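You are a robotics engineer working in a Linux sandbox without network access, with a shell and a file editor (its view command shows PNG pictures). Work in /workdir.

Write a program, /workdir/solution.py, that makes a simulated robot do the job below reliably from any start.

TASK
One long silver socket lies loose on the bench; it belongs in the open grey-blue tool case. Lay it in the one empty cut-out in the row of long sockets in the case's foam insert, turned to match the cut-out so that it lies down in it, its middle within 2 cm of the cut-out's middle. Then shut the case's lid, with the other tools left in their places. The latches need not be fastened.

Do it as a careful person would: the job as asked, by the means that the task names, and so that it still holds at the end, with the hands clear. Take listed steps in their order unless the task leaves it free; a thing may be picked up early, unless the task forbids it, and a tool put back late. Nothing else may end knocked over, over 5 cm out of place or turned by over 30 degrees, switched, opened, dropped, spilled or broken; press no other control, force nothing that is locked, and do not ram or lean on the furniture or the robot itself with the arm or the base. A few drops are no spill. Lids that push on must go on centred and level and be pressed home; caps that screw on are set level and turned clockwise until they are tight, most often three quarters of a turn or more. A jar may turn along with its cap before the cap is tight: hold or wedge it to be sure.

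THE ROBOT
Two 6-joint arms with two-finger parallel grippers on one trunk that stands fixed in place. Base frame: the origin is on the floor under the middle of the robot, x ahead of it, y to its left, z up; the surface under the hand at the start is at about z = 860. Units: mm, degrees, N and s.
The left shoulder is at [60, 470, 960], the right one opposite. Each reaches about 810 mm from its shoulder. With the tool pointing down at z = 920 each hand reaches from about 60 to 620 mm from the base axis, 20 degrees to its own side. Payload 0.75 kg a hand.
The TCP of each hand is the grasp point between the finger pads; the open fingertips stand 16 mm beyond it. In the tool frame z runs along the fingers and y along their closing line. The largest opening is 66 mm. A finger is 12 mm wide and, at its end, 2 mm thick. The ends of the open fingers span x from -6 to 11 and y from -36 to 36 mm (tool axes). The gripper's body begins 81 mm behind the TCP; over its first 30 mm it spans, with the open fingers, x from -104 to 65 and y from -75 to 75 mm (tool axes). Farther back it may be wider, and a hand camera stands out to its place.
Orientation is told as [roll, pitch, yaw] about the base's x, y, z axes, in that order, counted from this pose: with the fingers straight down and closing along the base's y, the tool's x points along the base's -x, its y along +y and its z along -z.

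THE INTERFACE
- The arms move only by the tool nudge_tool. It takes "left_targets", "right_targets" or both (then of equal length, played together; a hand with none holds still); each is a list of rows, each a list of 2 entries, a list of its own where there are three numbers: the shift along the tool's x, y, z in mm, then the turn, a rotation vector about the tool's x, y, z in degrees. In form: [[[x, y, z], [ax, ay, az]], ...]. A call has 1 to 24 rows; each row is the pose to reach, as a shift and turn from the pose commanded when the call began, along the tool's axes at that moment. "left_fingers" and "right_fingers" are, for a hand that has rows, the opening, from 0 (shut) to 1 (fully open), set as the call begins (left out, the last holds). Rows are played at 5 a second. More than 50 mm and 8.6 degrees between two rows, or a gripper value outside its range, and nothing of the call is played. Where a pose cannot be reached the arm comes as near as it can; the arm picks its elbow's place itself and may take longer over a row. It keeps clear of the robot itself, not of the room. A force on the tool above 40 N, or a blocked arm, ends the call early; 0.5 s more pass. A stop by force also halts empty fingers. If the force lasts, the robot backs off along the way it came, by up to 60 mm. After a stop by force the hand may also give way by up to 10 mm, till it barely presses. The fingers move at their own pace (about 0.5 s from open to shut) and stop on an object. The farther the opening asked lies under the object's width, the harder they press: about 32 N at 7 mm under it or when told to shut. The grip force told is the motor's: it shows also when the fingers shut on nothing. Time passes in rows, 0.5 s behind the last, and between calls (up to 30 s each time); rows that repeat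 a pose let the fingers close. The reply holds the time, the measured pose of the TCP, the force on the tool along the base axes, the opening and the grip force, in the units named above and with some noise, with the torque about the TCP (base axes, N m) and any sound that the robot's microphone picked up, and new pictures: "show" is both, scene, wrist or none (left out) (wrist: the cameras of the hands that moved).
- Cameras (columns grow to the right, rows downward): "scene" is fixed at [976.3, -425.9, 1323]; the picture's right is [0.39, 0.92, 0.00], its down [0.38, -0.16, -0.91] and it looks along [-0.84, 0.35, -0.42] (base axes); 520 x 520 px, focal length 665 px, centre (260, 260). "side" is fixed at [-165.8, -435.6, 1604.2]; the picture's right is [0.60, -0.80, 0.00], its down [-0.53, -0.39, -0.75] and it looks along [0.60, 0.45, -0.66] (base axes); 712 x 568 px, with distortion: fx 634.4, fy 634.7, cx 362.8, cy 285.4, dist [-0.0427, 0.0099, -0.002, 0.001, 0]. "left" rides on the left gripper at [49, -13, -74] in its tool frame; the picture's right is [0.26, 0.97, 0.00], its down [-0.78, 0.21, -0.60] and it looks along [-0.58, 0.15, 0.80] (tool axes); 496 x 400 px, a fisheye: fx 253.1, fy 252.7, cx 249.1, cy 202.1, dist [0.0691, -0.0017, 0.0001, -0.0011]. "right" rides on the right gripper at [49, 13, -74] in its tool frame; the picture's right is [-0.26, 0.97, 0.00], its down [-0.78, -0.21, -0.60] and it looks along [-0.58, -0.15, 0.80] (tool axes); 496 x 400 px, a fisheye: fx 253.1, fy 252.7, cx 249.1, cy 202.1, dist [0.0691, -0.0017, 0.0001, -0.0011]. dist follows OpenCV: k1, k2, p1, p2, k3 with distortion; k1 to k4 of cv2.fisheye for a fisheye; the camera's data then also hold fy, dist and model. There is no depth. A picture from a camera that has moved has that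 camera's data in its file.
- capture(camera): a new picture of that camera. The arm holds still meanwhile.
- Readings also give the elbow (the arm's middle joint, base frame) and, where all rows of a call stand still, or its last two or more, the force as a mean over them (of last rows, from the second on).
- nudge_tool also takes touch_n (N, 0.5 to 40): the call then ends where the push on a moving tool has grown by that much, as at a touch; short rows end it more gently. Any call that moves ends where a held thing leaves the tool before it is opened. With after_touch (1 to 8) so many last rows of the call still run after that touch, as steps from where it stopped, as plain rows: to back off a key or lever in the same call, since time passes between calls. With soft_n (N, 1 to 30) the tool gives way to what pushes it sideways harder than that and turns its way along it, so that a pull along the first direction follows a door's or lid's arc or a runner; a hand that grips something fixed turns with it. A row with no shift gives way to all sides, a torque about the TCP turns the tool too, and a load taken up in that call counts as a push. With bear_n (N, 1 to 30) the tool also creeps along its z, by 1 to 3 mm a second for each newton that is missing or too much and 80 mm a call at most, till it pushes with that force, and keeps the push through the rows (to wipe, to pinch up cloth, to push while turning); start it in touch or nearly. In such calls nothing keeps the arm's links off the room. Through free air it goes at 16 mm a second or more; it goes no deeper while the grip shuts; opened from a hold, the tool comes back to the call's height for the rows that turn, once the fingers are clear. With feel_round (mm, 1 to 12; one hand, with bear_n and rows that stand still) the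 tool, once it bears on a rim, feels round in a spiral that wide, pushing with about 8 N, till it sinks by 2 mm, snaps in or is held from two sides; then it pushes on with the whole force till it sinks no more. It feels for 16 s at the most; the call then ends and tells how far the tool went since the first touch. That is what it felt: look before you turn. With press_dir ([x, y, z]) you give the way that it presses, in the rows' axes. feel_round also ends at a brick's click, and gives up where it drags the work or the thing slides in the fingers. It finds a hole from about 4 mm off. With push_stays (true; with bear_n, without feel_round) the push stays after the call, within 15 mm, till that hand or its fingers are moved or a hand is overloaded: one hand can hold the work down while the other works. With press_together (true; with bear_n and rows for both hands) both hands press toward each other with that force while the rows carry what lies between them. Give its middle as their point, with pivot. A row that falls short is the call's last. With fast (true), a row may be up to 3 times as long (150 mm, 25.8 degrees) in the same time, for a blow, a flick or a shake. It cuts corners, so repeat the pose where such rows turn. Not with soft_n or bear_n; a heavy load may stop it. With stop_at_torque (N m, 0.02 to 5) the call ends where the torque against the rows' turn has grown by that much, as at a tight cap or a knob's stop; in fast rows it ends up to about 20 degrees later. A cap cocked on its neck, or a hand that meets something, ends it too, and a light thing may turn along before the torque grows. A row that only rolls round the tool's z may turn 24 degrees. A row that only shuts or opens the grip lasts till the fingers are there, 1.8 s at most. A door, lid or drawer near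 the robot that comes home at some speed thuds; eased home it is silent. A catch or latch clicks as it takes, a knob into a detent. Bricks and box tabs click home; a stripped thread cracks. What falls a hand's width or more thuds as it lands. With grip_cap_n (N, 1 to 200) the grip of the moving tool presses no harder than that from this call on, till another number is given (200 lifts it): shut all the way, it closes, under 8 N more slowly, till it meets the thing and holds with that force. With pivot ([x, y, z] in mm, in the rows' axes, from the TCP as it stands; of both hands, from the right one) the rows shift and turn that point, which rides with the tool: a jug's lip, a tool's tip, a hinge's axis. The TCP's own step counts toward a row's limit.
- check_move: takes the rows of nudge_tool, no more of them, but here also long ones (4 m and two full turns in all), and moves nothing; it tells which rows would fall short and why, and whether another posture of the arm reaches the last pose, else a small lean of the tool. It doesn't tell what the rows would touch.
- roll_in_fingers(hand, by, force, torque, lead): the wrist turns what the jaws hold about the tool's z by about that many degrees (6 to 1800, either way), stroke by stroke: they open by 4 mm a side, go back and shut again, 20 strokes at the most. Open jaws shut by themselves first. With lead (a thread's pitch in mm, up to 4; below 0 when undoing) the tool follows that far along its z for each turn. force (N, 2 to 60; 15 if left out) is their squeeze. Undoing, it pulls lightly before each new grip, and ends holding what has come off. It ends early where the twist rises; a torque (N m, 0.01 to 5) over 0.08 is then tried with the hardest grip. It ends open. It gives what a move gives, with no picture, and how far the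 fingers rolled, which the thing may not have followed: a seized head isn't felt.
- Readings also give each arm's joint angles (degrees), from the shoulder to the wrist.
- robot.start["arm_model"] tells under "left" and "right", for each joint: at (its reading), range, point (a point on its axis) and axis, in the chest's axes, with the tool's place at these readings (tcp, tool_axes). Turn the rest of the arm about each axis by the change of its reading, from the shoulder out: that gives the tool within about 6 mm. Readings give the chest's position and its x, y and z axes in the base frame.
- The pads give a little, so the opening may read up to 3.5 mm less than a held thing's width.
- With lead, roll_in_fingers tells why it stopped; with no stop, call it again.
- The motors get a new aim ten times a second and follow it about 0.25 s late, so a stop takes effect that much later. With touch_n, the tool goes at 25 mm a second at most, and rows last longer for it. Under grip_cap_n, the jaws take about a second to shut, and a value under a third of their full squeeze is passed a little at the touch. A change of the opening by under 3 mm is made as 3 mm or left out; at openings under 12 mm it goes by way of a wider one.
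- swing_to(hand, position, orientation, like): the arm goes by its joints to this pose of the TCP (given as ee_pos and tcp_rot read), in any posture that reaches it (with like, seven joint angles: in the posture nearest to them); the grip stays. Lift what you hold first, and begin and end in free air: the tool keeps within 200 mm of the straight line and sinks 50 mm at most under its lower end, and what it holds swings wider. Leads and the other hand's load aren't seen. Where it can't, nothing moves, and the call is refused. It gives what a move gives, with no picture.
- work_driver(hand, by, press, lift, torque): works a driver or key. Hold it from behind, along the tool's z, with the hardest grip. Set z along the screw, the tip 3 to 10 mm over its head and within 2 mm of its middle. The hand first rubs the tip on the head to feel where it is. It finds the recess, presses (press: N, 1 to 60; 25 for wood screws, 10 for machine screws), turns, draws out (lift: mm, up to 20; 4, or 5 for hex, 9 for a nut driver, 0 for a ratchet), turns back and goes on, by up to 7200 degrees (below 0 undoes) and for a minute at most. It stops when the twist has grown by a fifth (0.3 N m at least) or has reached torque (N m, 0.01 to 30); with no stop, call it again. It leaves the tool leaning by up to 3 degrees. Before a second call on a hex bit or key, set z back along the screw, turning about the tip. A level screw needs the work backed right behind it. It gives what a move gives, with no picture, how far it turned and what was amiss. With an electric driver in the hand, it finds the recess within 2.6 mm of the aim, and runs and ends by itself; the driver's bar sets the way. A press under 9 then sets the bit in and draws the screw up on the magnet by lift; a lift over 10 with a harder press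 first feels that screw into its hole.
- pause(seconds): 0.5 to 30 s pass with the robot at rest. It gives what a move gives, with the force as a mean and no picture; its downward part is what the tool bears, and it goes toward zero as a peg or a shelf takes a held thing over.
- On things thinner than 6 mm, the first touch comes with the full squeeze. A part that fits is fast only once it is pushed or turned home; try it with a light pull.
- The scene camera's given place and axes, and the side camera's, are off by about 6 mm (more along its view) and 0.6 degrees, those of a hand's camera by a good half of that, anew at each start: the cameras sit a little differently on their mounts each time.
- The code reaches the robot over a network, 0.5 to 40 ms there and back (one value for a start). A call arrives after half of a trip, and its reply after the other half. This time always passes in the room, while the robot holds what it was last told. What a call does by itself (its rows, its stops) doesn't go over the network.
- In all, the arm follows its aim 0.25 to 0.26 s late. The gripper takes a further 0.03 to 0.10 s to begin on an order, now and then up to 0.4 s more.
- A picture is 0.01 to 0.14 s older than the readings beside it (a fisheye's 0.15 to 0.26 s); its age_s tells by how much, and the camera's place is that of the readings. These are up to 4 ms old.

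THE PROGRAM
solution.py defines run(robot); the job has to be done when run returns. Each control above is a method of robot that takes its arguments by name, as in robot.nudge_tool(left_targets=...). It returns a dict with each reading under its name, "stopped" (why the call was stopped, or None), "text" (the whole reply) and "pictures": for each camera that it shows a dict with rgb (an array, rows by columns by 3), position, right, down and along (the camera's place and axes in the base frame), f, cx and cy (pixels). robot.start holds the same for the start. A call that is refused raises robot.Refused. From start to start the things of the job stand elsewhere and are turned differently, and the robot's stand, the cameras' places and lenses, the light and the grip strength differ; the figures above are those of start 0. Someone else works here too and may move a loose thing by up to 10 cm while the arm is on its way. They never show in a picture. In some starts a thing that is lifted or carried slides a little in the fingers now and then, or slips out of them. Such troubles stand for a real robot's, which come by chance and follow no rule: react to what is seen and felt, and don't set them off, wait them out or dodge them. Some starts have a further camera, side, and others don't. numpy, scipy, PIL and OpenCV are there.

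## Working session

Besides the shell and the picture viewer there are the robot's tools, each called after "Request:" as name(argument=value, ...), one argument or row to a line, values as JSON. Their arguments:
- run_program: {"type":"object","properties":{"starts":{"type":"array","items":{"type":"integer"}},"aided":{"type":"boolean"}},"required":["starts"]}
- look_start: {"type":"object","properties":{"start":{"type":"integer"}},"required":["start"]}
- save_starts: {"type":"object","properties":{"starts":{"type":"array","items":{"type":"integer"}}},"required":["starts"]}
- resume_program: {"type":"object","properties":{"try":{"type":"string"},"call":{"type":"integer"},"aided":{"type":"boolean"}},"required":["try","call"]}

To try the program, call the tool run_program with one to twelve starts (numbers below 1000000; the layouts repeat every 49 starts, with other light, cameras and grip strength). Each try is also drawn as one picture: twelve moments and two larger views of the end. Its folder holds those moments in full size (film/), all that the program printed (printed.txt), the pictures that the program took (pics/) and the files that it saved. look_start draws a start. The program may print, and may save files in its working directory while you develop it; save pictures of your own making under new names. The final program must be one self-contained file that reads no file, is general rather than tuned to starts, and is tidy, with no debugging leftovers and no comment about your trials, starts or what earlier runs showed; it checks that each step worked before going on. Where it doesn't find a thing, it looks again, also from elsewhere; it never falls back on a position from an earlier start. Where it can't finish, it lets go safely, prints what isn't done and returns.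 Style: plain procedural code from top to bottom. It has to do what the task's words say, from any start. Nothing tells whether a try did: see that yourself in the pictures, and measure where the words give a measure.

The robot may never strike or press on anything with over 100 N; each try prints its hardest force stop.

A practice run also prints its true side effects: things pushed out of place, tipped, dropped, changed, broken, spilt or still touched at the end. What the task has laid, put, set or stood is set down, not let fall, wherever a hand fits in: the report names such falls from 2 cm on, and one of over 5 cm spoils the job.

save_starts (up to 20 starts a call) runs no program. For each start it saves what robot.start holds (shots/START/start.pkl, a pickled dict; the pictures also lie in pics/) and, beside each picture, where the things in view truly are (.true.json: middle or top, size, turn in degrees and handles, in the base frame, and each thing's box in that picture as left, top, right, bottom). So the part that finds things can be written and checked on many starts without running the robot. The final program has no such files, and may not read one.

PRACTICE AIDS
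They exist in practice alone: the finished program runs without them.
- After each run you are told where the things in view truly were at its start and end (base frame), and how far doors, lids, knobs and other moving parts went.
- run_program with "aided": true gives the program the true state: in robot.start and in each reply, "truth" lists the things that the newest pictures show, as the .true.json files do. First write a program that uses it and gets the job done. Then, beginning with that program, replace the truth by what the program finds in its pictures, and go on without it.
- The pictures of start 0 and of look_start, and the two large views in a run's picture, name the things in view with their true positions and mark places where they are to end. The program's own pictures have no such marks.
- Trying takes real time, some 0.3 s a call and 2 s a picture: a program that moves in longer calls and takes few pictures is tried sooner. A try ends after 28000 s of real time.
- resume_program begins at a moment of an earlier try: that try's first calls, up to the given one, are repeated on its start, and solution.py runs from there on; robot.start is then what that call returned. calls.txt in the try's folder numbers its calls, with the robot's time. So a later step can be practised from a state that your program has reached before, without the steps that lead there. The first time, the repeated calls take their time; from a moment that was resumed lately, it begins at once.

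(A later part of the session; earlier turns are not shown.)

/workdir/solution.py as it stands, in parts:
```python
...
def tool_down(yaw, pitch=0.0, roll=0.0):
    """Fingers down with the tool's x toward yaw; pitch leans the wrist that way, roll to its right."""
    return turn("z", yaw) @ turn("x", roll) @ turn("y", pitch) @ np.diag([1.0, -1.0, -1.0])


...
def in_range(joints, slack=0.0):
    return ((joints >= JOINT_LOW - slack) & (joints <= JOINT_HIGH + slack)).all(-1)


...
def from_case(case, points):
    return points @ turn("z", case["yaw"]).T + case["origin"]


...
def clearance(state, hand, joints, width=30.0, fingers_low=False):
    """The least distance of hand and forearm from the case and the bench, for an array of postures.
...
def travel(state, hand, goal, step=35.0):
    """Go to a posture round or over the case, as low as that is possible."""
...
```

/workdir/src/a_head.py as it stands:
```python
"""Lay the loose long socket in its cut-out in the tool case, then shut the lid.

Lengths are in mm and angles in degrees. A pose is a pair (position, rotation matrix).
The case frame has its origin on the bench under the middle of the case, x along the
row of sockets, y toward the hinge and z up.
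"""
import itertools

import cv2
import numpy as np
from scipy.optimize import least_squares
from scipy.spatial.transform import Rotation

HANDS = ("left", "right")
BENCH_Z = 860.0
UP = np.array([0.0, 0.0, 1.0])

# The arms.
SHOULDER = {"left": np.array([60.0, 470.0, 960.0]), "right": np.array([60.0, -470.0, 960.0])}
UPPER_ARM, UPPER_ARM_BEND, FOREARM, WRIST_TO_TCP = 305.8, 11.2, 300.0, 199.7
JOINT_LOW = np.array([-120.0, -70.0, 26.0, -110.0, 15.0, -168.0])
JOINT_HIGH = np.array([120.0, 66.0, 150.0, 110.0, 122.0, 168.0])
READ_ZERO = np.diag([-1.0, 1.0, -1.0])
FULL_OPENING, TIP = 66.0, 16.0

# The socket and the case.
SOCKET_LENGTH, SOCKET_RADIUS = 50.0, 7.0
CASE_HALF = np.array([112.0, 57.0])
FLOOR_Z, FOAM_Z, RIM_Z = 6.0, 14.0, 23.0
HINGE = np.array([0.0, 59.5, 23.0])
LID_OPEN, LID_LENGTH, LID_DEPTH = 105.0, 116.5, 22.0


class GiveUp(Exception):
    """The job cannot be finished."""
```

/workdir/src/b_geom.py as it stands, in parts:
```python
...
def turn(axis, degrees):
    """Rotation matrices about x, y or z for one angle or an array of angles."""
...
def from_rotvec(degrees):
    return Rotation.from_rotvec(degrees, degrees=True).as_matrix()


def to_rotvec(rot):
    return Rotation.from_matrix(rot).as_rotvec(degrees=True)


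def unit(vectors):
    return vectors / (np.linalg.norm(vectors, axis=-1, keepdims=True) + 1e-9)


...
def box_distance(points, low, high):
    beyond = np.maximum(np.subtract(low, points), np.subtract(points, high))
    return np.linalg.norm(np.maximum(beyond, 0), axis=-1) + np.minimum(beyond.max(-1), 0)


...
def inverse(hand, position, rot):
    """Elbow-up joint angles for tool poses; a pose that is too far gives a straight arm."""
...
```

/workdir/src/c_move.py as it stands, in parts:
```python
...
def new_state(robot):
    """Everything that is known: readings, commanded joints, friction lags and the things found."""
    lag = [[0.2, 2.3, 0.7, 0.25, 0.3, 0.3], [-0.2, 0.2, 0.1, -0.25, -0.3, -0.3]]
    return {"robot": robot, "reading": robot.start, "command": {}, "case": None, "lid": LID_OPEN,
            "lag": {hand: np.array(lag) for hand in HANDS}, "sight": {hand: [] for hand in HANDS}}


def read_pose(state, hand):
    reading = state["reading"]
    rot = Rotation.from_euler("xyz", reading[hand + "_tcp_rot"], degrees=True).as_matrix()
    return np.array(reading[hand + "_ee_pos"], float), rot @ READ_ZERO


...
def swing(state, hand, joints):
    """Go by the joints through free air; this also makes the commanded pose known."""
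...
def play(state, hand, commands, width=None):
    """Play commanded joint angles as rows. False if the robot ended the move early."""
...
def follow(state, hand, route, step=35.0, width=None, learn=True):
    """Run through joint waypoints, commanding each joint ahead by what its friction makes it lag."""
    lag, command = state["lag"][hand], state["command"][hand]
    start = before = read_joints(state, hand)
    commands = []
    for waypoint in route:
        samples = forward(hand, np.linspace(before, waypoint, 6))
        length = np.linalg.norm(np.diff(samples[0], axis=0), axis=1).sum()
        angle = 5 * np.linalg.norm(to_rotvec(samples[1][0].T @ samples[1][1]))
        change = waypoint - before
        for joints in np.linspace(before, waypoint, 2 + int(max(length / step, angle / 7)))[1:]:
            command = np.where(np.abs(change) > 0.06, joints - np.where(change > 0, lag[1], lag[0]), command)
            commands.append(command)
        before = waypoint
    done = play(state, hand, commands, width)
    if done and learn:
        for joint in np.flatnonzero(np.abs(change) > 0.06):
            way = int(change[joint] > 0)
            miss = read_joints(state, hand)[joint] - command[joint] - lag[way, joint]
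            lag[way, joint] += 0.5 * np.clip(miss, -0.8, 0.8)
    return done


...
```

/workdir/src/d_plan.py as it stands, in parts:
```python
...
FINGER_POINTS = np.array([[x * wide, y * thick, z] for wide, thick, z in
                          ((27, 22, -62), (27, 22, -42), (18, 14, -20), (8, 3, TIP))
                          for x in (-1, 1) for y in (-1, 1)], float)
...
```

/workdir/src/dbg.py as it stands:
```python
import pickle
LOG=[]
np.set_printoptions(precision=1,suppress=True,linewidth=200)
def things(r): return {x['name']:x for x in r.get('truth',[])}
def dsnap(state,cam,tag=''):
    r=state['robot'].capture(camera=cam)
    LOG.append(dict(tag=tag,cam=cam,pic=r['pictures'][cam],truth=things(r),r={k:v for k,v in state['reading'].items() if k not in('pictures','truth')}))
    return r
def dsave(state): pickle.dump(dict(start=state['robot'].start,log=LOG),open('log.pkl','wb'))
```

View /workdir/v/a.png

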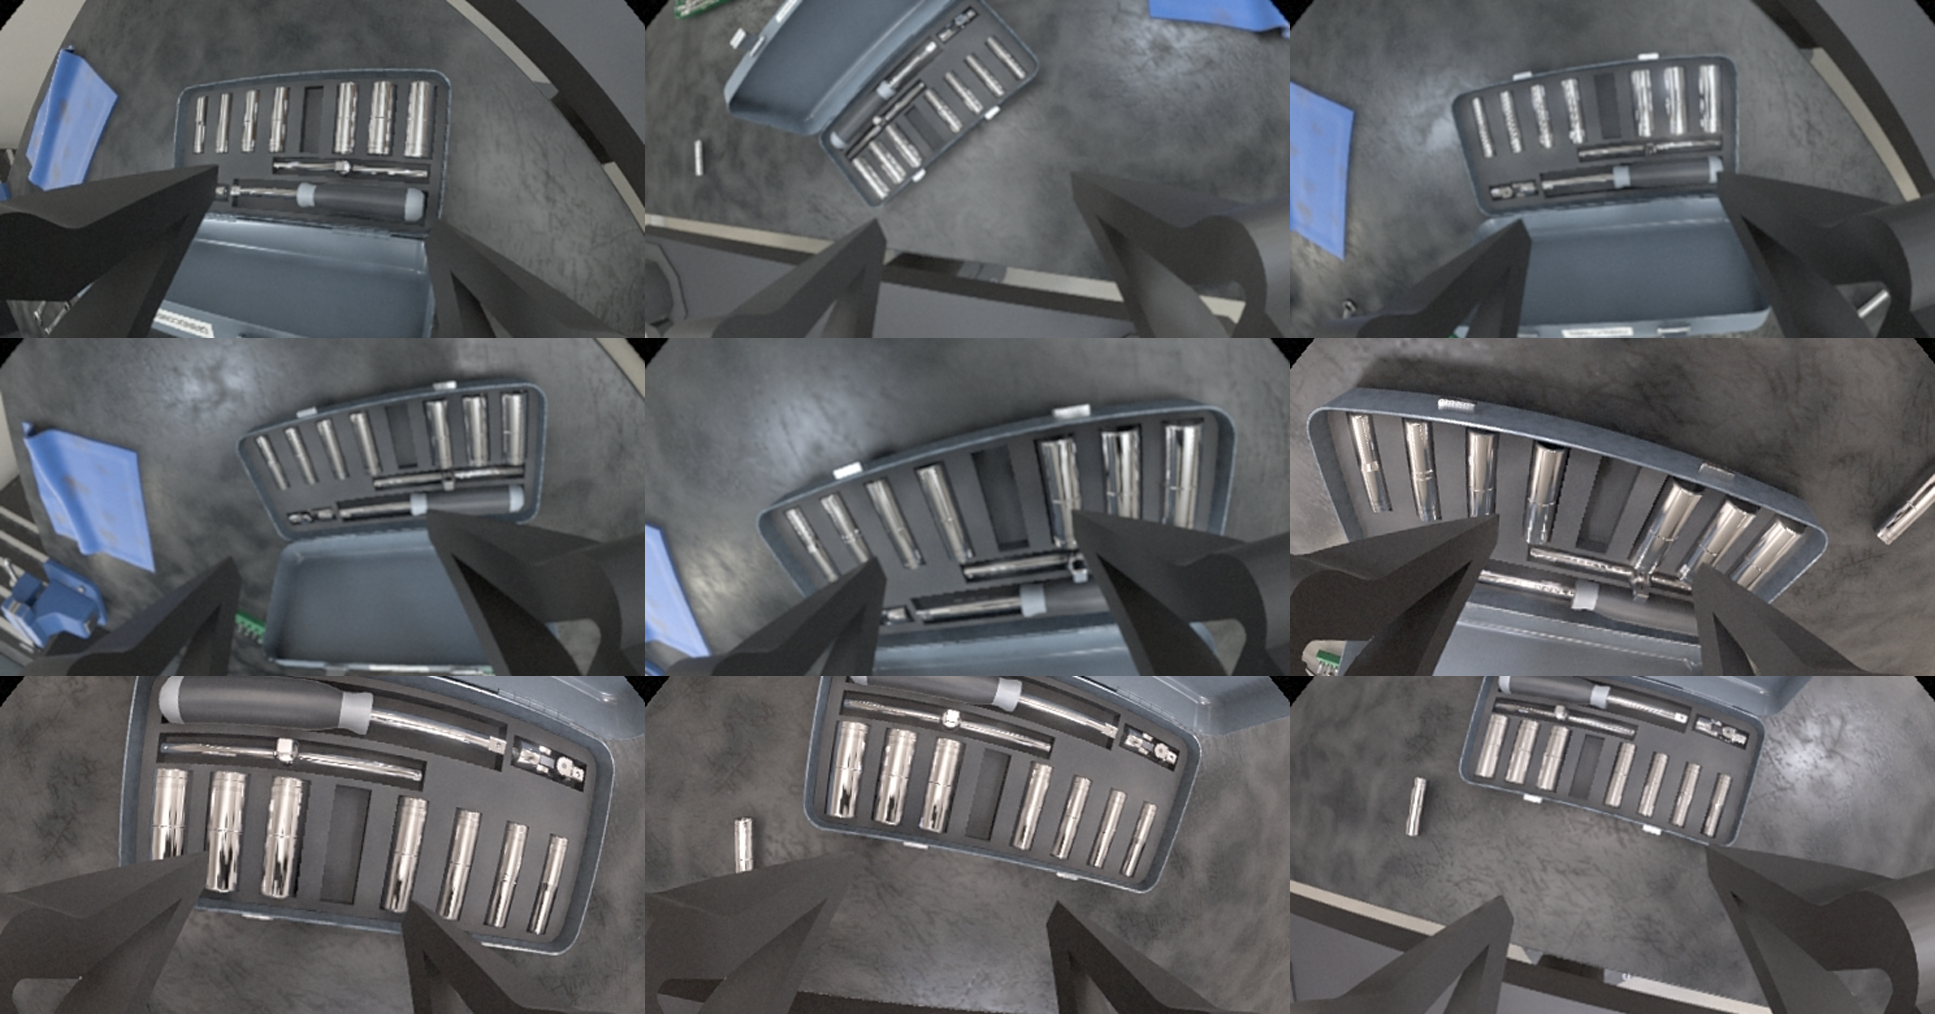

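```bash
cd /workdir; cat > src/e_vis.py <<'E'
# ---------------------------------------------------------------- what the things look like

SLOT_X = 26.5 * (np.arange(8) - 3.5)
SLOT_Y, SLOT_LENGTH = -20.4, 51.2
SLOT_RADII = np.array([8.8, 8.2, 7.6, 7.0, 6.5, 6.0, 6.0, 6.0])
TOOL_CUTOUTS = [(-101.0, 15.3, 8.5, 22.2), (-101.5, 52.0, 26.3, 49.4), (56.4, 103.0, 31.2, 46.6)]
CHROME, FOAM, FLOOR, SHADE, WALL, RIM, GRIP, COLLAR = 0.65, 0.0, -0.3, -0.5, -0.15, 0.35, -0.1, 0.7
TOOL_RODS = [((-43.0, 15.4, 12.0), 114.0, 3.0, CHROME), ((-96.0, 37.0, 17.0), 8.0, 10.0, COLLAR),
             ((-57.0, 37.0, 17.0), 70.0, 10.8, GRIP), ((-16.0, 37.0, 17.0), 12.0, 8.0, COLLAR),
             ((20.0, 37.0, 17.0), 60.0, 3.5, CHROME), ((79.0, 38.9, 12.0), 42.0, 5.5, 0.3)]


def hit_rod(eye, rays, middle, axis, length, radius):
    """Distances along the rays to a cylinder (inf where they miss), and whether they meet an end face."""
    offset = eye - middle
    start, along = offset @ axis, rays @ axis + 1e-9
    square, half = 1 - along ** 2 + 1e-9, rays @ offset - along * start
    root = half ** 2 - square * (offset @ offset - start ** 2 - radius ** 2)
    side_in, side_out = [(-half + sign * np.sqrt(np.maximum(root, 0))) / square for sign in (-1, 1)]
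    end_in, end_out = [(sign * np.sign(along) * length / 2 - start) / along for sign in (-1, 1)]
    enter = np.maximum(side_in, end_in)
    met = (root > 0) & (enter < np.minimum(side_out, end_out)) & (enter > 0)
    return np.where(met, enter, np.inf), end_in > side_in


def at_height(eye, rays, height):
    """Distances along the rays to a level plane, and the points there."""
    distance = (height - eye[2]) / np.minimum(rays[..., 2], -1e-3)
    return distance, eye + rays * distance[..., None]


def outside_case(points):
    """Signed distance from the case's rounded outline."""
    return box_distance(points[..., :2], 13.0 - CASE_HALF, CASE_HALF - 13.0) - 13.0


def paint_case(eye, rays, empty):
    """Expected log brightness (NaN: anything) and distance along rays that look into the open case."""
    to_rim, on_rim = at_height(eye, rays, RIM_Z)
    to_foam, on_foam = at_height(eye, rays, FOAM_Z)
    on_floor = at_height(eye, rays, FLOOR_Z)[1]
    edge = outside_case(on_rim)
    inside = edge < -1.2
    value = np.where(inside & (outside_case(on_foam) < -1.2), FOAM, WALL)
    value[(edge > 0) & (outside_case(at_height(eye, rays, 3.0)[1]) > 0)] = FOAM
    value[(edge <= 0) & ~inside] = RIM
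    distance = np.where(inside, to_foam, to_rim)
    limit = to_foam.copy()
    slots = [(x - r - 0.6, x + r + 0.6, SLOT_Y - SLOT_LENGTH / 2, SLOT_Y + SLOT_LENGTH / 2)
             for x, r in zip(SLOT_X, SLOT_RADII)]
    for left, right, front, back in slots + TOOL_CUTOUTS:
        top, bottom = [(p[:, 0] > left) & (p[:, 0] < right) & (p[:, 1] > front) & (p[:, 1] < back)
                       for p in (on_foam, on_floor)]
        value[inside & top] = np.where(bottom, FLOOR, SHADE)[inside & top]
        limit[top] = np.inf
    limit[~inside] = to_rim[~inside]
    x_axis, y_axis = np.eye(3)[:2]
    rods = [((x, SLOT_Y, FLOOR_Z + r), SOCKET_LENGTH, r, CHROME, y_axis)
            for slot, (x, r) in enumerate(zip(SLOT_X, SLOT_RADII)) if slot != empty]
    for middle, length, radius, shade, axis in rods + [rod + (x_axis,) for rod in TOOL_RODS]:
        to_rod, on_end = hit_rod(eye, rays, np.array(middle), axis, length, radius)
        seen = to_rod < limit
        value[seen] = np.where(on_end & (shade == CHROME), FOAM, shade)[seen]
        limit[seen] = distance[seen] = to_rod[seen]
    for x in (-48.0, 48.0):
        to_catch = hit_rod(eye, rays, np.array([x, -58.5, 19.0]), x_axis, 12.0, 2.0)[0]
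        seen = (to_catch < np.inf) & (edge > 0) & (eye[1] < -40)
        value[seen], distance[seen] = CHROME, to_catch[seen]
    value[(edge > 7) | (on_rim[:, 1] > CASE_HALF[1] - 2)] = np.nan
    return value, distance


def paint_socket(eye, rays):
    """The same for a socket that lies along x at the origin, before something dark."""
    axis = np.array([1.0, 0.0, 0.0])
    distance, on_end = hit_rod(eye, rays, np.zeros(3), axis, SOCKET_LENGTH, SOCKET_RADIUS)
    around = hit_rod(eye, rays, np.zeros(3), axis, SOCKET_LENGTH + 24, SOCKET_RADIUS + 10)[0]
    met = distance < np.inf
    value = np.where(met, np.where(on_end, 0.25, CHROME), np.where(around < np.inf, FOAM, np.nan))
    return value, np.where(met, distance, np.linalg.norm(eye))


# ---------------------------------------------------------------- pictures

def project(view, points):
    """Fisheye pixels of points in the base frame."""
    local = (points - view["eye"]) @ view["axes"]
    radius = np.hypot(local[..., 0], local[..., 1]) + 1e-9
    angle = np.arctan2(radius, local[..., 2])
    spread = angle * np.polyval([*view["dist"][::-1], 1.0], np.minimum(angle, 1.5) ** 2) / radius
    return local[..., :2] * spread[..., None] * view["focal"] + view["centre"]


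def outline_mask(view, points, margin):
    """The pixels that the convex hull of some points covers."""
    pairs = np.array(list(itertools.combinations(points, 2)))
    pixels = project(view, np.linspace(pairs[:, 0], pairs[:, 1], 7)).round().astype(np.int32)
    mask = np.zeros(view["grey"].shape, np.uint8)
    hull = cv2.convexHull(pixels.reshape(-1, 2))
    cv2.fillConvexPoly(mask, hull, 1)
    cv2.polylines(mask, [hull], True, 1, 2 * margin + 1)
    return mask > 0


def make_view(picture, position, rot, width):
    """A hand camera's picture with its rays and the pixels that the fingers leave free."""
    left, _, right = np.linalg.svd(np.array([picture["right"], picture["down"], picture["along"]], float).T)
    view = {"eye": np.array(picture["position"], float), "axes": left @ right, "dist": np.array(picture["dist"]),
            "focal": np.array([picture["f"], picture["fy"]]), "centre": np.array([picture["cx"], picture["cy"]]),
            "grey": np.log(picture["rgb"].mean(-1).astype(np.float32) + 6), "tcp": position, "rot": rot}
    height, breadth = view["grey"].shape
    flat = (np.dstack(np.meshgrid(np.arange(breadth), np.arange(height))) - view["centre"]) / view["focal"]
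    radius = np.linalg.norm(flat, axis=-1) + 1e-9
    angles = np.linspace(0, 1.5, 300)
    angle = np.interp(radius, angles * np.polyval([*view["dist"][::-1], 1.0], angles ** 2), angles)
    view["rays"] = np.dstack([flat * (np.sin(angle) / radius)[..., None], np.cos(angle)])
    view["free"] = radius < 1.1
    finger = FINGER_POINTS + np.sign(FINGER_POINTS) * [0, width / 2, 0]
    for side in (-1, 1):
        outer = finger[finger[:, 1] * side > 0]
        inner = outer * [1, 0, 1] + [0, side * width / 2, 0]
        view["free"] &= ~outline_mask(view, np.vstack([outer, inner]) @ rot.T + position, 8)
    return view


def band_pass(image, weight, sigma):
    """Detail of about that size, from the weighted pixels alone."""
    def blur(size):
        return cv2.GaussianBlur(image * weight, (0, 0), size) / (cv2.GaussianBlur(weight, (0, 0), size) + 1e-4)
    return blur(sigma) - blur(3 * sigma + 2)


def align(view, paint, reach, pose, leeway, blurs):
    """Shift and turn a model until it matches the picture; gives its pose and how well it correlates.

    The model lies within reach of its origin. leeway tells how far it may plausibly shift along and
    turn about its own axes; blurs are the sizes of detail to match, from coarse to fine.
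    """
    origin, rot = pose
    moved, score = np.zeros(6), 0.0
    for blur in blurs:
        eye = (view["eye"] - origin) @ rot
        rays = view["rays"] @ (view["axes"].T @ rot)
        near = view["free"] & (eye @ eye - np.minimum(rays @ eye, 0) ** 2 < reach ** 2)
        model, distance = np.full(near.shape, np.nan, np.float32), np.zeros(near.shape)
        model[near], distance[near] = paint(eye, rays[near])
        known = ~np.isnan(model)
        if known.sum() < 150:
            return pose, 0.0
        left, top, breadth, height = cv2.boundingRect(known.astype(np.uint8))
        box = np.s_[top:top + height, left:left + breadth]
        known, model = known[box], np.nan_to_num(model[box])
        weight = known.astype(np.float32)
        points = eye + rays[box][known] * distance[box][known][:, None]
        sigma = max(1.0, blur * view["focal"][0] / np.median(distance[box][known]))
        expected = band_pass(model, weight, sigma)
        slope = np.stack(np.gradient(expected)[::-1], -1)[known]
        expected = expected[known]
        pixels = project(view, points @ rot.T + origin)
        nudges = [points + 0.1 * axis for axis in np.eye(3)] + [points @ turn(axis, 0.1).T for axis in "xyz"]
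        jacobian = np.stack([((project(view, nudged @ rot.T + origin) - pixels) * slope).sum(-1) / 0.1
                             for nudged in nudges], -1)
        where = np.zeros(known.shape + (2,), np.float32)
        for _ in range(5):
            where[known] = project(view, points @ rot.T + origin)
            seen = cv2.remap(view["grey"], where, None, cv2.INTER_LINEAR, borderMode=cv2.BORDER_REPLICATE)
            level = np.median(seen[known & (model < 0.1)] if (model[known] < 0.1).any() else seen)
            seen = band_pass(np.clip(seen - level, -0.6, 0.8).astype(np.float32), weight, sigma)[known]
            score = seen @ expected / np.sqrt((seen @ seen) * (expected @ expected) + 1e-9)
            error = seen / max(seen @ expected / (expected @ expected + 1e-9), 0.4) - expected
            noise = 1.5 * np.median(np.abs(error)) + 0.01
            trust = 1 / (1 + (error / (3 * noise)) ** 2) / (noise ** 2 * 40 * sigma ** 2)
            step = -np.linalg.solve((jacobian.T * trust) @ jacobian + np.diag(np.power(leeway, -2.0)),
                                    (jacobian.T * trust) @ error + moved / np.square(leeway))
            moved += step
            origin, rot = origin + rot @ step[:3], rot @ from_rotvec(step[3:])
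    return (origin, rot), float(score)


E
cat > dev.py <<'E'
import glob,pickle,sys,time
src=''.join(open(f).read() for f in sorted(glob.glob('/workdir/src/[a-z]_*.py')))
exec(src)
np.set_printoptions(precision=1,suppress=True,linewidth=220)
def view_of(l):
    h=l['cam']; st={'reading':l['r']}
    return make_view(l['pic'],*read_pose(st,h),l['r'][h+'_gripper_width'])
def load(d): return pickle.load(open(glob.glob(f'/workdir/runs/{d}*/log.pkl')[0],'rb'))
def overlay(l,view,paint,pose,sc=1.5,rows=260):
    origin,rot=pose; eye=(view['eye']-origin)@rot
    rays=cv2.resize(view['rays'],None,fx=sc,fy=sc)@(view['axes'].T@rot)
    m=paint(eye,unit(rays.reshape(-1,3)))[0].reshape(rays.shape[:2]); m=np.nan_to_num(m,nan=0)
    e=(np.abs(np.diff(m,axis=0,append=0))+np.abs(np.diff(m,axis=1,append=0)))>0.01
    im=cv2.resize((255*(l['pic']['rgb'][:,:,::-1]/255.)**0.7).astype(np.uint8),None,fx=sc,fy=sc,interpolation=cv2.INTER_CUBIC)
    fr=cv2.resize(view['free'].astype(np.uint8),im.shape[1::-1],interpolation=cv2.INTER_NEAREST)
    im[e&(fr>0)]=(im[e&(fr>0)]*.5+np.array([0,0,255])*.5).astype(np.uint8)
    cs,_=cv2.findContours(fr,cv2.RETR_LIST,cv2.CHAIN_APPROX_NONE); cv2.drawContours(im,cs,-1,(0,255,0),1)
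    return im[:int(rows*sc)]
def tile(ims,n,f='/workdir/v/a.png'):
    h=max(i.shape[0] for i in ims); w=max(i.shape[1] for i in ims)
    ims=[cv2.copyMakeBorder(i,0,h-i.shape[0],0,w-i.shape[1],0) for i in ims]
    while len(ims)%n: ims.append(np.zeros_like(ims[0]))
    cv2.imwrite(f,np.vstack([np.hstack(ims[i:i+n]) for i in range(0,len(ims),n)]))
E
cat > t1.py <<'E'
from dev import *
ims=[]
for d in ('005_start5','005_start7'):
    D=load(d); c={x['name']:x for x in D['start']['truth']}['tool case']
    o=np.array([*c['centre'][:2],860.]); R=turn('z',c['yaw'])
    for i,l in enumerate(D['log']):
        t=time.time(); v=view_of(l); paint=lambda e,r:paint_case(e,r,3)
        pose,sc=align(v,paint,135,(o,R),[30,30,30,6,6,6],(8,5,3,1.5,.8))
        E=R@pose[1].T; tcp=E@(v['tcp']-pose[0])+o
        print(d[-1],i,l['cam'],'%.2f'%sc,'rot',to_rotvec(E),'tool',to_rotvec(E)@v['rot'],'dp',tcp-v['tcp'],'dptool',(tcp-v['tcp'])@v['rot'],inverse(l['cam'],v['tcp'],v['rot']).round(),'%.1fs'%(time.time()-t))
        if (d[-1],i) in (('5',1),('5',4),('5',13),('7',0),('7',2),('7',3)): ims.append(overlay(l,v,paint,pose,1.3,400))
tile(ims,3)
E
python3 t1.py
```

```text
5 0 left 0.72 rot [ 2.8 -2.5 -4.1] tool [0.4 0.5 5.5] dp [-3.8 -5.3 12.5] dptool [-3.5 10.  -9.4] [-76.  15.  73.  20.  60.  73.] 0.2s
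5 1 left 0.69 rot [ 0.6 -0.2 -4.1] tool [-1.9  1.2  3.5] dp [ 8.9 -2.1 -0.1] dptool [-6.3 -6.6  0.5] [-53.  42.  38. -24.  76. -86.] 0.3s
5 2 left 0.72 rot [ 1.1 -1.9 -4.5] tool [-1.7 -0.   4.7] dp [ 3.5 -1.   2.9] dptool [-0.8 -4.2 -1.9] [-53.  28.  66. -26.  59. -89.] 0.3s
5 3 left 0.73 rot [ 2.3 -2.1 -2.9] tool [-0.2 -1.1  4.1] dp [-0.7 -7.6 13.6] dptool [ 9.3 -9.7 -7.9] [ -75.   31.   46.   13.   71. -134.] 0.2s
5 4 right 0.68 rot [ 1.6  1.1 -1.9] tool [ 0.9 -0.3  2.5] dp [ -6.1 -16.8  -1.3] dptool [-10.7  13.5  -5. ] [  39.  -21.  106.   -2.   70. -160.] 0.2s
5 5 right 0.52 rot [-0.3  2.2 -1.6] tool [-1.6  0.8  2.2] dp [ -2.6 -15.3   9.9] dptool [ 12.   -1.  -13.9] [ 33.  -1.  95.  13.  76. -44.] 0.3s
5 6 right 0.70 rot [ 2.   0.8 -1.6] tool [-1.9 -1.1  1.6] dp [ -2.7 -21.3  10.9] dptool [ 19.2 -11.   -9.5] [48. 22. 61. -3. 99. -6.] 0.3s
5 7 right 0.57 rot [ 0.7  0.9 -2.5] tool [-0.5  0.9  2.5] dp [ -4.7 -16.6  10.6] dptool [ 12.4 -11.7 -11. ] [ 53.   0.  96. -19.  73.  12.] 0.3s
5 8 right 0.71 rot [ 0.9  1.  -1.6] tool [-1.5  0.3  1.5] dp [ -2.6 -16.7   9.5] dptool [ 13.  -11.8  -8.2] [ 44.  24.  58.  -1. 103.   6.] 0.3s
5 9 right 0.75 rot [ 2.   1.3 -2. ] tool [ 1.8 -0.7  2.4] dp [  0.1 -21.4   5.1] dptool [-6.7 20.3 -5.2] [  54.   -6.   86.  -11.   91. -149.] 0.2s
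5 10 right 0.73 rot [ 0.5  1.4 -2.4] tool [-1.7  1.7  1.5] dp [ 0.9 -8.9 12.2] dptool [  7.  -11.8  -6.5] [ 53.  39.  40. -22. 120.   8.] 0.3s
5 11 right 0.75 rot [ 2.5  1.2 -1.9] tool [ 2.  -0.2  2.7] dp [ -1.3 -23.8   2.1] dptool [-9.5 21.4 -4.6] [  54.  -10.   91.  -12.   83. -150.] 0.2s
5 12 right 0.69 rot [ 2.9  0.7 -1.1] tool [-2.6  0.3  1.8] dp [-10.9 -25.6  -1.1] dptool [ 11.3 -24.5  -7.1] [38. -5. 86.  3. 81. 35.] 0.2s
5 13 right 0.50 rot [ 0.8  1.  -2.1] tool [-1.   0.5  2.2] dp [ -1.7 -14.9   8.9] dptool [ 10.6 -10.6  -8.9] [ 49.  13.  99. -10.  62.   8.] 0.7s
7 0 left 0.39 rot [ 1.  -1.4 -2. ] tool [-0.2 -1.6  2.2] dp [-7.3  5.7 -6.4] dptool [8.8 5.9 4. ] [-62.  41.  54.  19.  79. -68.] 0.7s
7 1 left 0.66 rot [ 1.9 -1.4 -1.5] tool [-1.6 -0.8  2.1] dp [-13.1  -0.2   0.7] dptool [12.3 -2.9 -3.7] [-60.  26.  58.   8.  82. -49.] 0.3s
7 2 left 0.59 rot [ 1.9 -1.3 -1.1] tool [1.6 1.2 1.7] dp [-2.5 -6.7 -0.6] dptool [-1.8  6.9 -0.5] [-62.  36.  64.  19.  73. 121.] 0.8s
7 3 left 0.60 rot [ 1.2  1.2 -1.9] tool [ 0.9 -1.4  2. ] dp [ 1.8 -7.5  5. ] dptool [ 2.7  7.8 -4. ] [-58.  30.  63.   7.  78. 121.] 0.5s
7 4 right 0.43 rot [-1.1 -5.4  2.3] tool [ 1.4 -5.2 -2.5] dp [-4.9  8.6 -5.2] dptool [4.4 9.7 3.4] [ 65.  35.  56. -16.  83.  55.] 0.4s
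7 5 right 0.53 rot [ 1.2 -6.   3.2] tool [ 2.9  5.2 -3.3] dp [-10.4  -3.    2.6] dptool [-9.1  5.4 -3.7] [  58.   48.   31.   -3.   96. -107.] 0.6s
7 6 right 0.56 rot [ 0.7 -7.1  3.4] tool [ 5.1  4.8 -3.6] dp [-11.9   0.8   1.6] dptool [-9.8  6.4 -2.8] [ 58.  46.  35.  -4.  93. -85.] 0.6s
7 7 right 0.65 rot [ 0.4 -4.6  3.3] tool [-0.6  4.5 -3.4] dp [-10.3  -4.7  -0. ] dptool [-10.8  -0.2  -3.5] [  64.   21.   66.  -13.   81. -141.] 0.3s
7 8 right 0.67 rot [-1.2  6.3  2.8] tool [-2.9 -6.3 -0.8] dp [21.7  3.6 -1.4] dptool [20.4 -8.1 -1.6] [  43.   44.   26.   19.  106. -119.] 0.3s
7 9 right 0.62 rot [ 0.8 -5.7  2.8] tool [ 0.9  5.4 -3.4] dp [-14.7  -5.    0.5] dptool [-14.7   3.9  -3. ] [  60.   35.   40.   -3.   95. -124.] 0.3s
7 10 right 0.66 rot [-0.7 -6.5  2.7] tool [ 4.8  4.2 -3.1] dp [-21.4   2.2  -4.5] dptool [-15.7  15.4  -0.1] [ 62.  30.  49.  -9.  92. -69.] 0.3s
7 11 right 0.54 rot [ 0.7 -3.5  2.6] tool [-0.8 -3.6 -2.3] dp [-3.7  5.7  5.3] dptool [ 2.7  5.5 -6.1] [58. 53. 31. -8. 95. 55.] 0.7s
7 12 right 0.47 rot [ 0.6 -3.9  3.3] tool [-1.2 -4.2 -2.7] dp [-5.6  5.1  3.7] dptool [ 4.4  4.9 -5.3] [ 62.  48.  38. -14.  93.  59.] 0.5s
7 13 right 0.59 rot [ 0.8 -2.3  3.2] tool [ 1.3  2.  -3.3] dp [-1.7 -4.3  3.7] dptool [-1.1  3.8 -4.4] [  58.   37.   51.   -5.   81. -125.] 0.5s
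```

View /workdir/v/a.png

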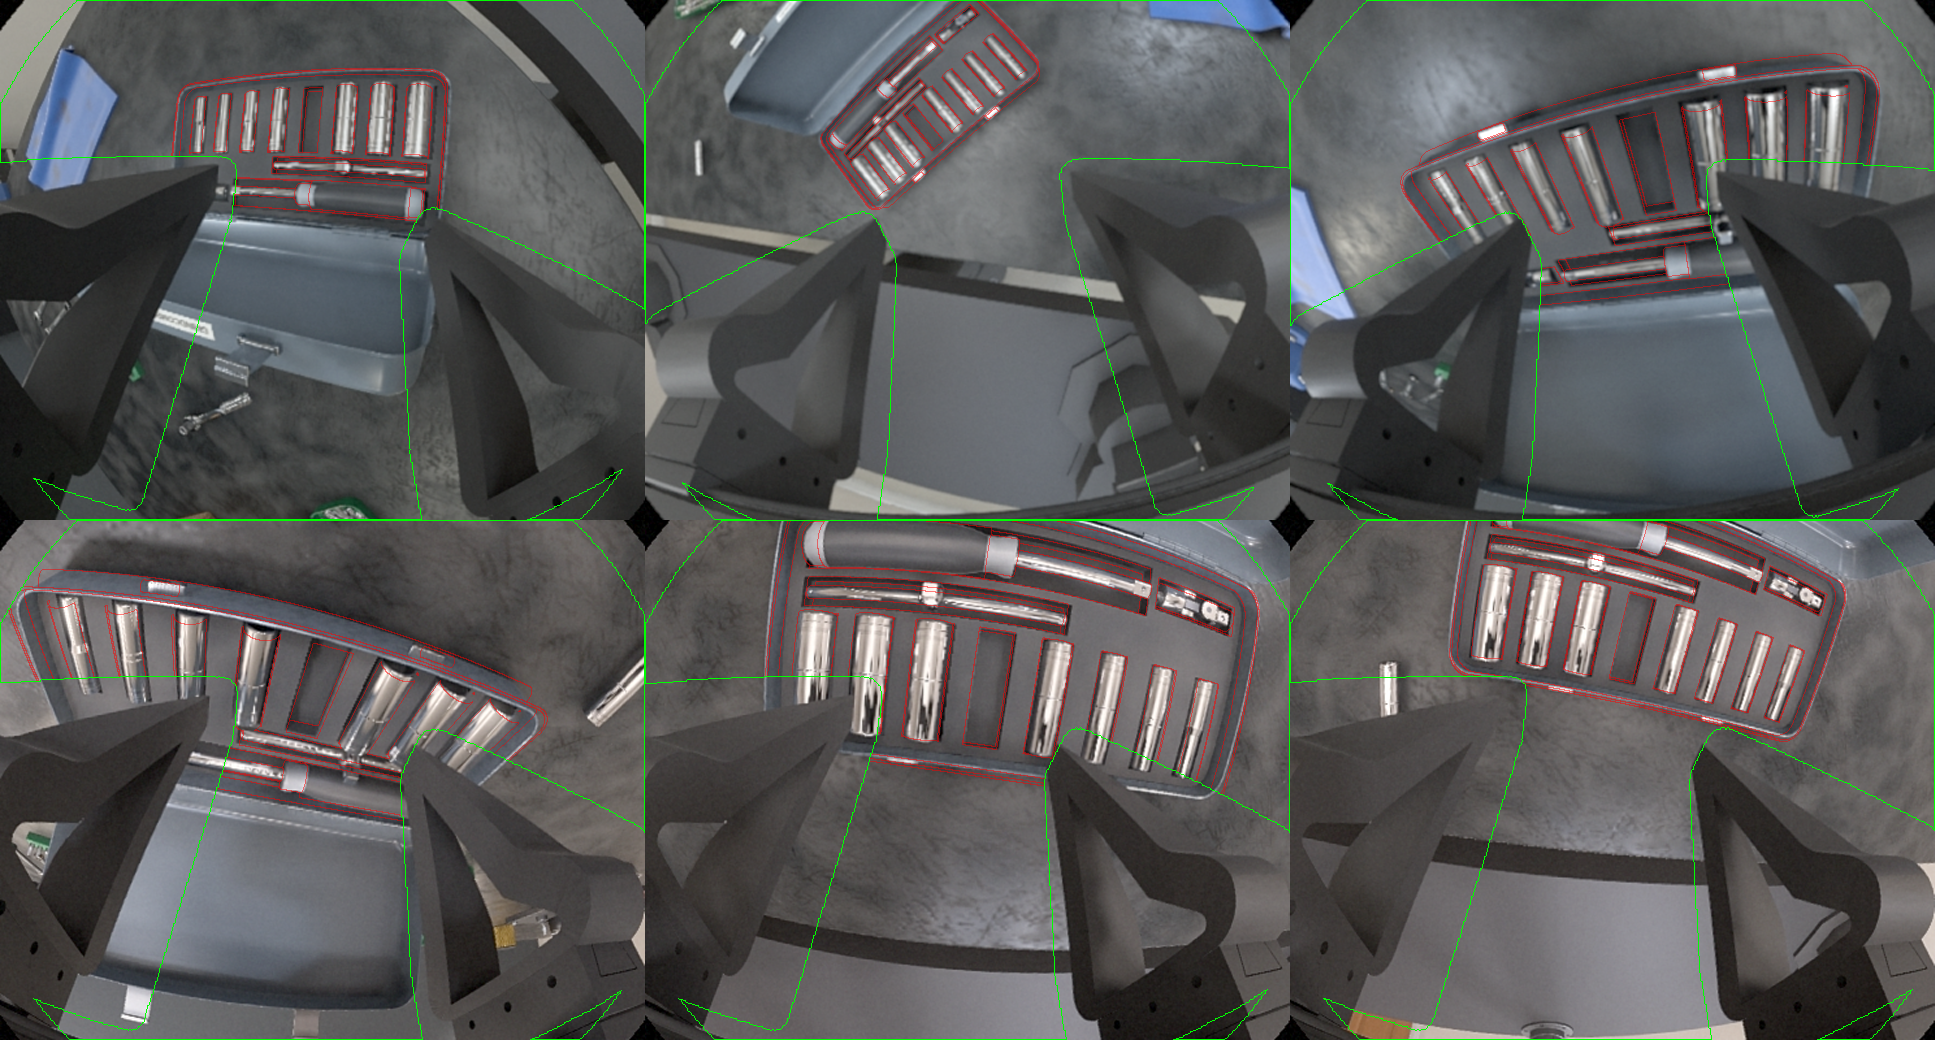

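```bash
cd /workdir; sed -i 's/JOINT_LOW = np.array(\[-120.0, -70.0, 26.0,/JOINT_LOW = np.array([-120.0, -70.0, 50.0,/' src/a_head.py
python3 - <<'E'
s=open('/workdir/src/c_move.py').read()
s=s.replace("    done = play(state, hand, commands, width)","    done = play(state, hand, commands + [command], width)")
open('/workdir/src/c_move.py','w').write(s)
E
cat > exp4.py <<'E'
def run(robot):
    state=new_state(robot)
    T=things(robot.start)
    c=T['tool case']; state['case']={'origin':np.array([*c['centre'][:2],860.]),'yaw':c['yaw']}
    case=state['case']
    park={h:inverse(h,np.array([300,SHOULDER[h][1]*.9,1130]),tool_down(180)) for h in HANDS}
    for h in HANDS: swing(state,h,park[h])
    rng=np.random.default_rng(int(abs(case['yaw'])))
    slot=from_case(case,np.array([-13.25,-20.4,14]))
    S=np.array(T['10 mm deep socket']['centre'])
    for h in HANDS:
        sg=1 if h=='left' else -1
        for x,y,pitch in ((250,230,25),(250,40,25)):
            R=tool_down(180,pitch,-sg*(25 if y<100 else 0))
            p=np.array([x,sg*y,1120.]); q=inverse(h,p,R)
            print(h,in_range(q),travel(state,h,q)); dsnap(state,h,'survey')
        for target,tag,N in ((S,'socket',4),(slot,'case',6)):
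          n=0
          for i in range(1500):
            dist=rng.choice([45,60,80,110])
            if tag=='case': R=tool_down(case['yaw']+rng.choice([90,-90])+rng.normal()*4,rng.uniform(-30,30),rng.normal()*3)
            else: R=tool_down(rng.choice([0,90,180,-90])+rng.normal()*4,rng.uniform(-35,35),rng.normal()*2)
            p=target-9*R[:,2]+UP*dist+rng.normal(size=3)*[1,1,0]*4
            q=inverse(h,p,R)
            if not in_range(q) or clearance(state,h,q,66)<33: continue
            if not travel(state,h,q): print('travel failed',state['reading']['stopped'])
            dsnap(state,h,tag); n+=1
            if n>=N: break
        travel(state,h,park[h])
    dsave(state)
E
cat src/[a-e]_*.py src/dbg.py exp4.py > solution.py
```

```text
(no output)
```

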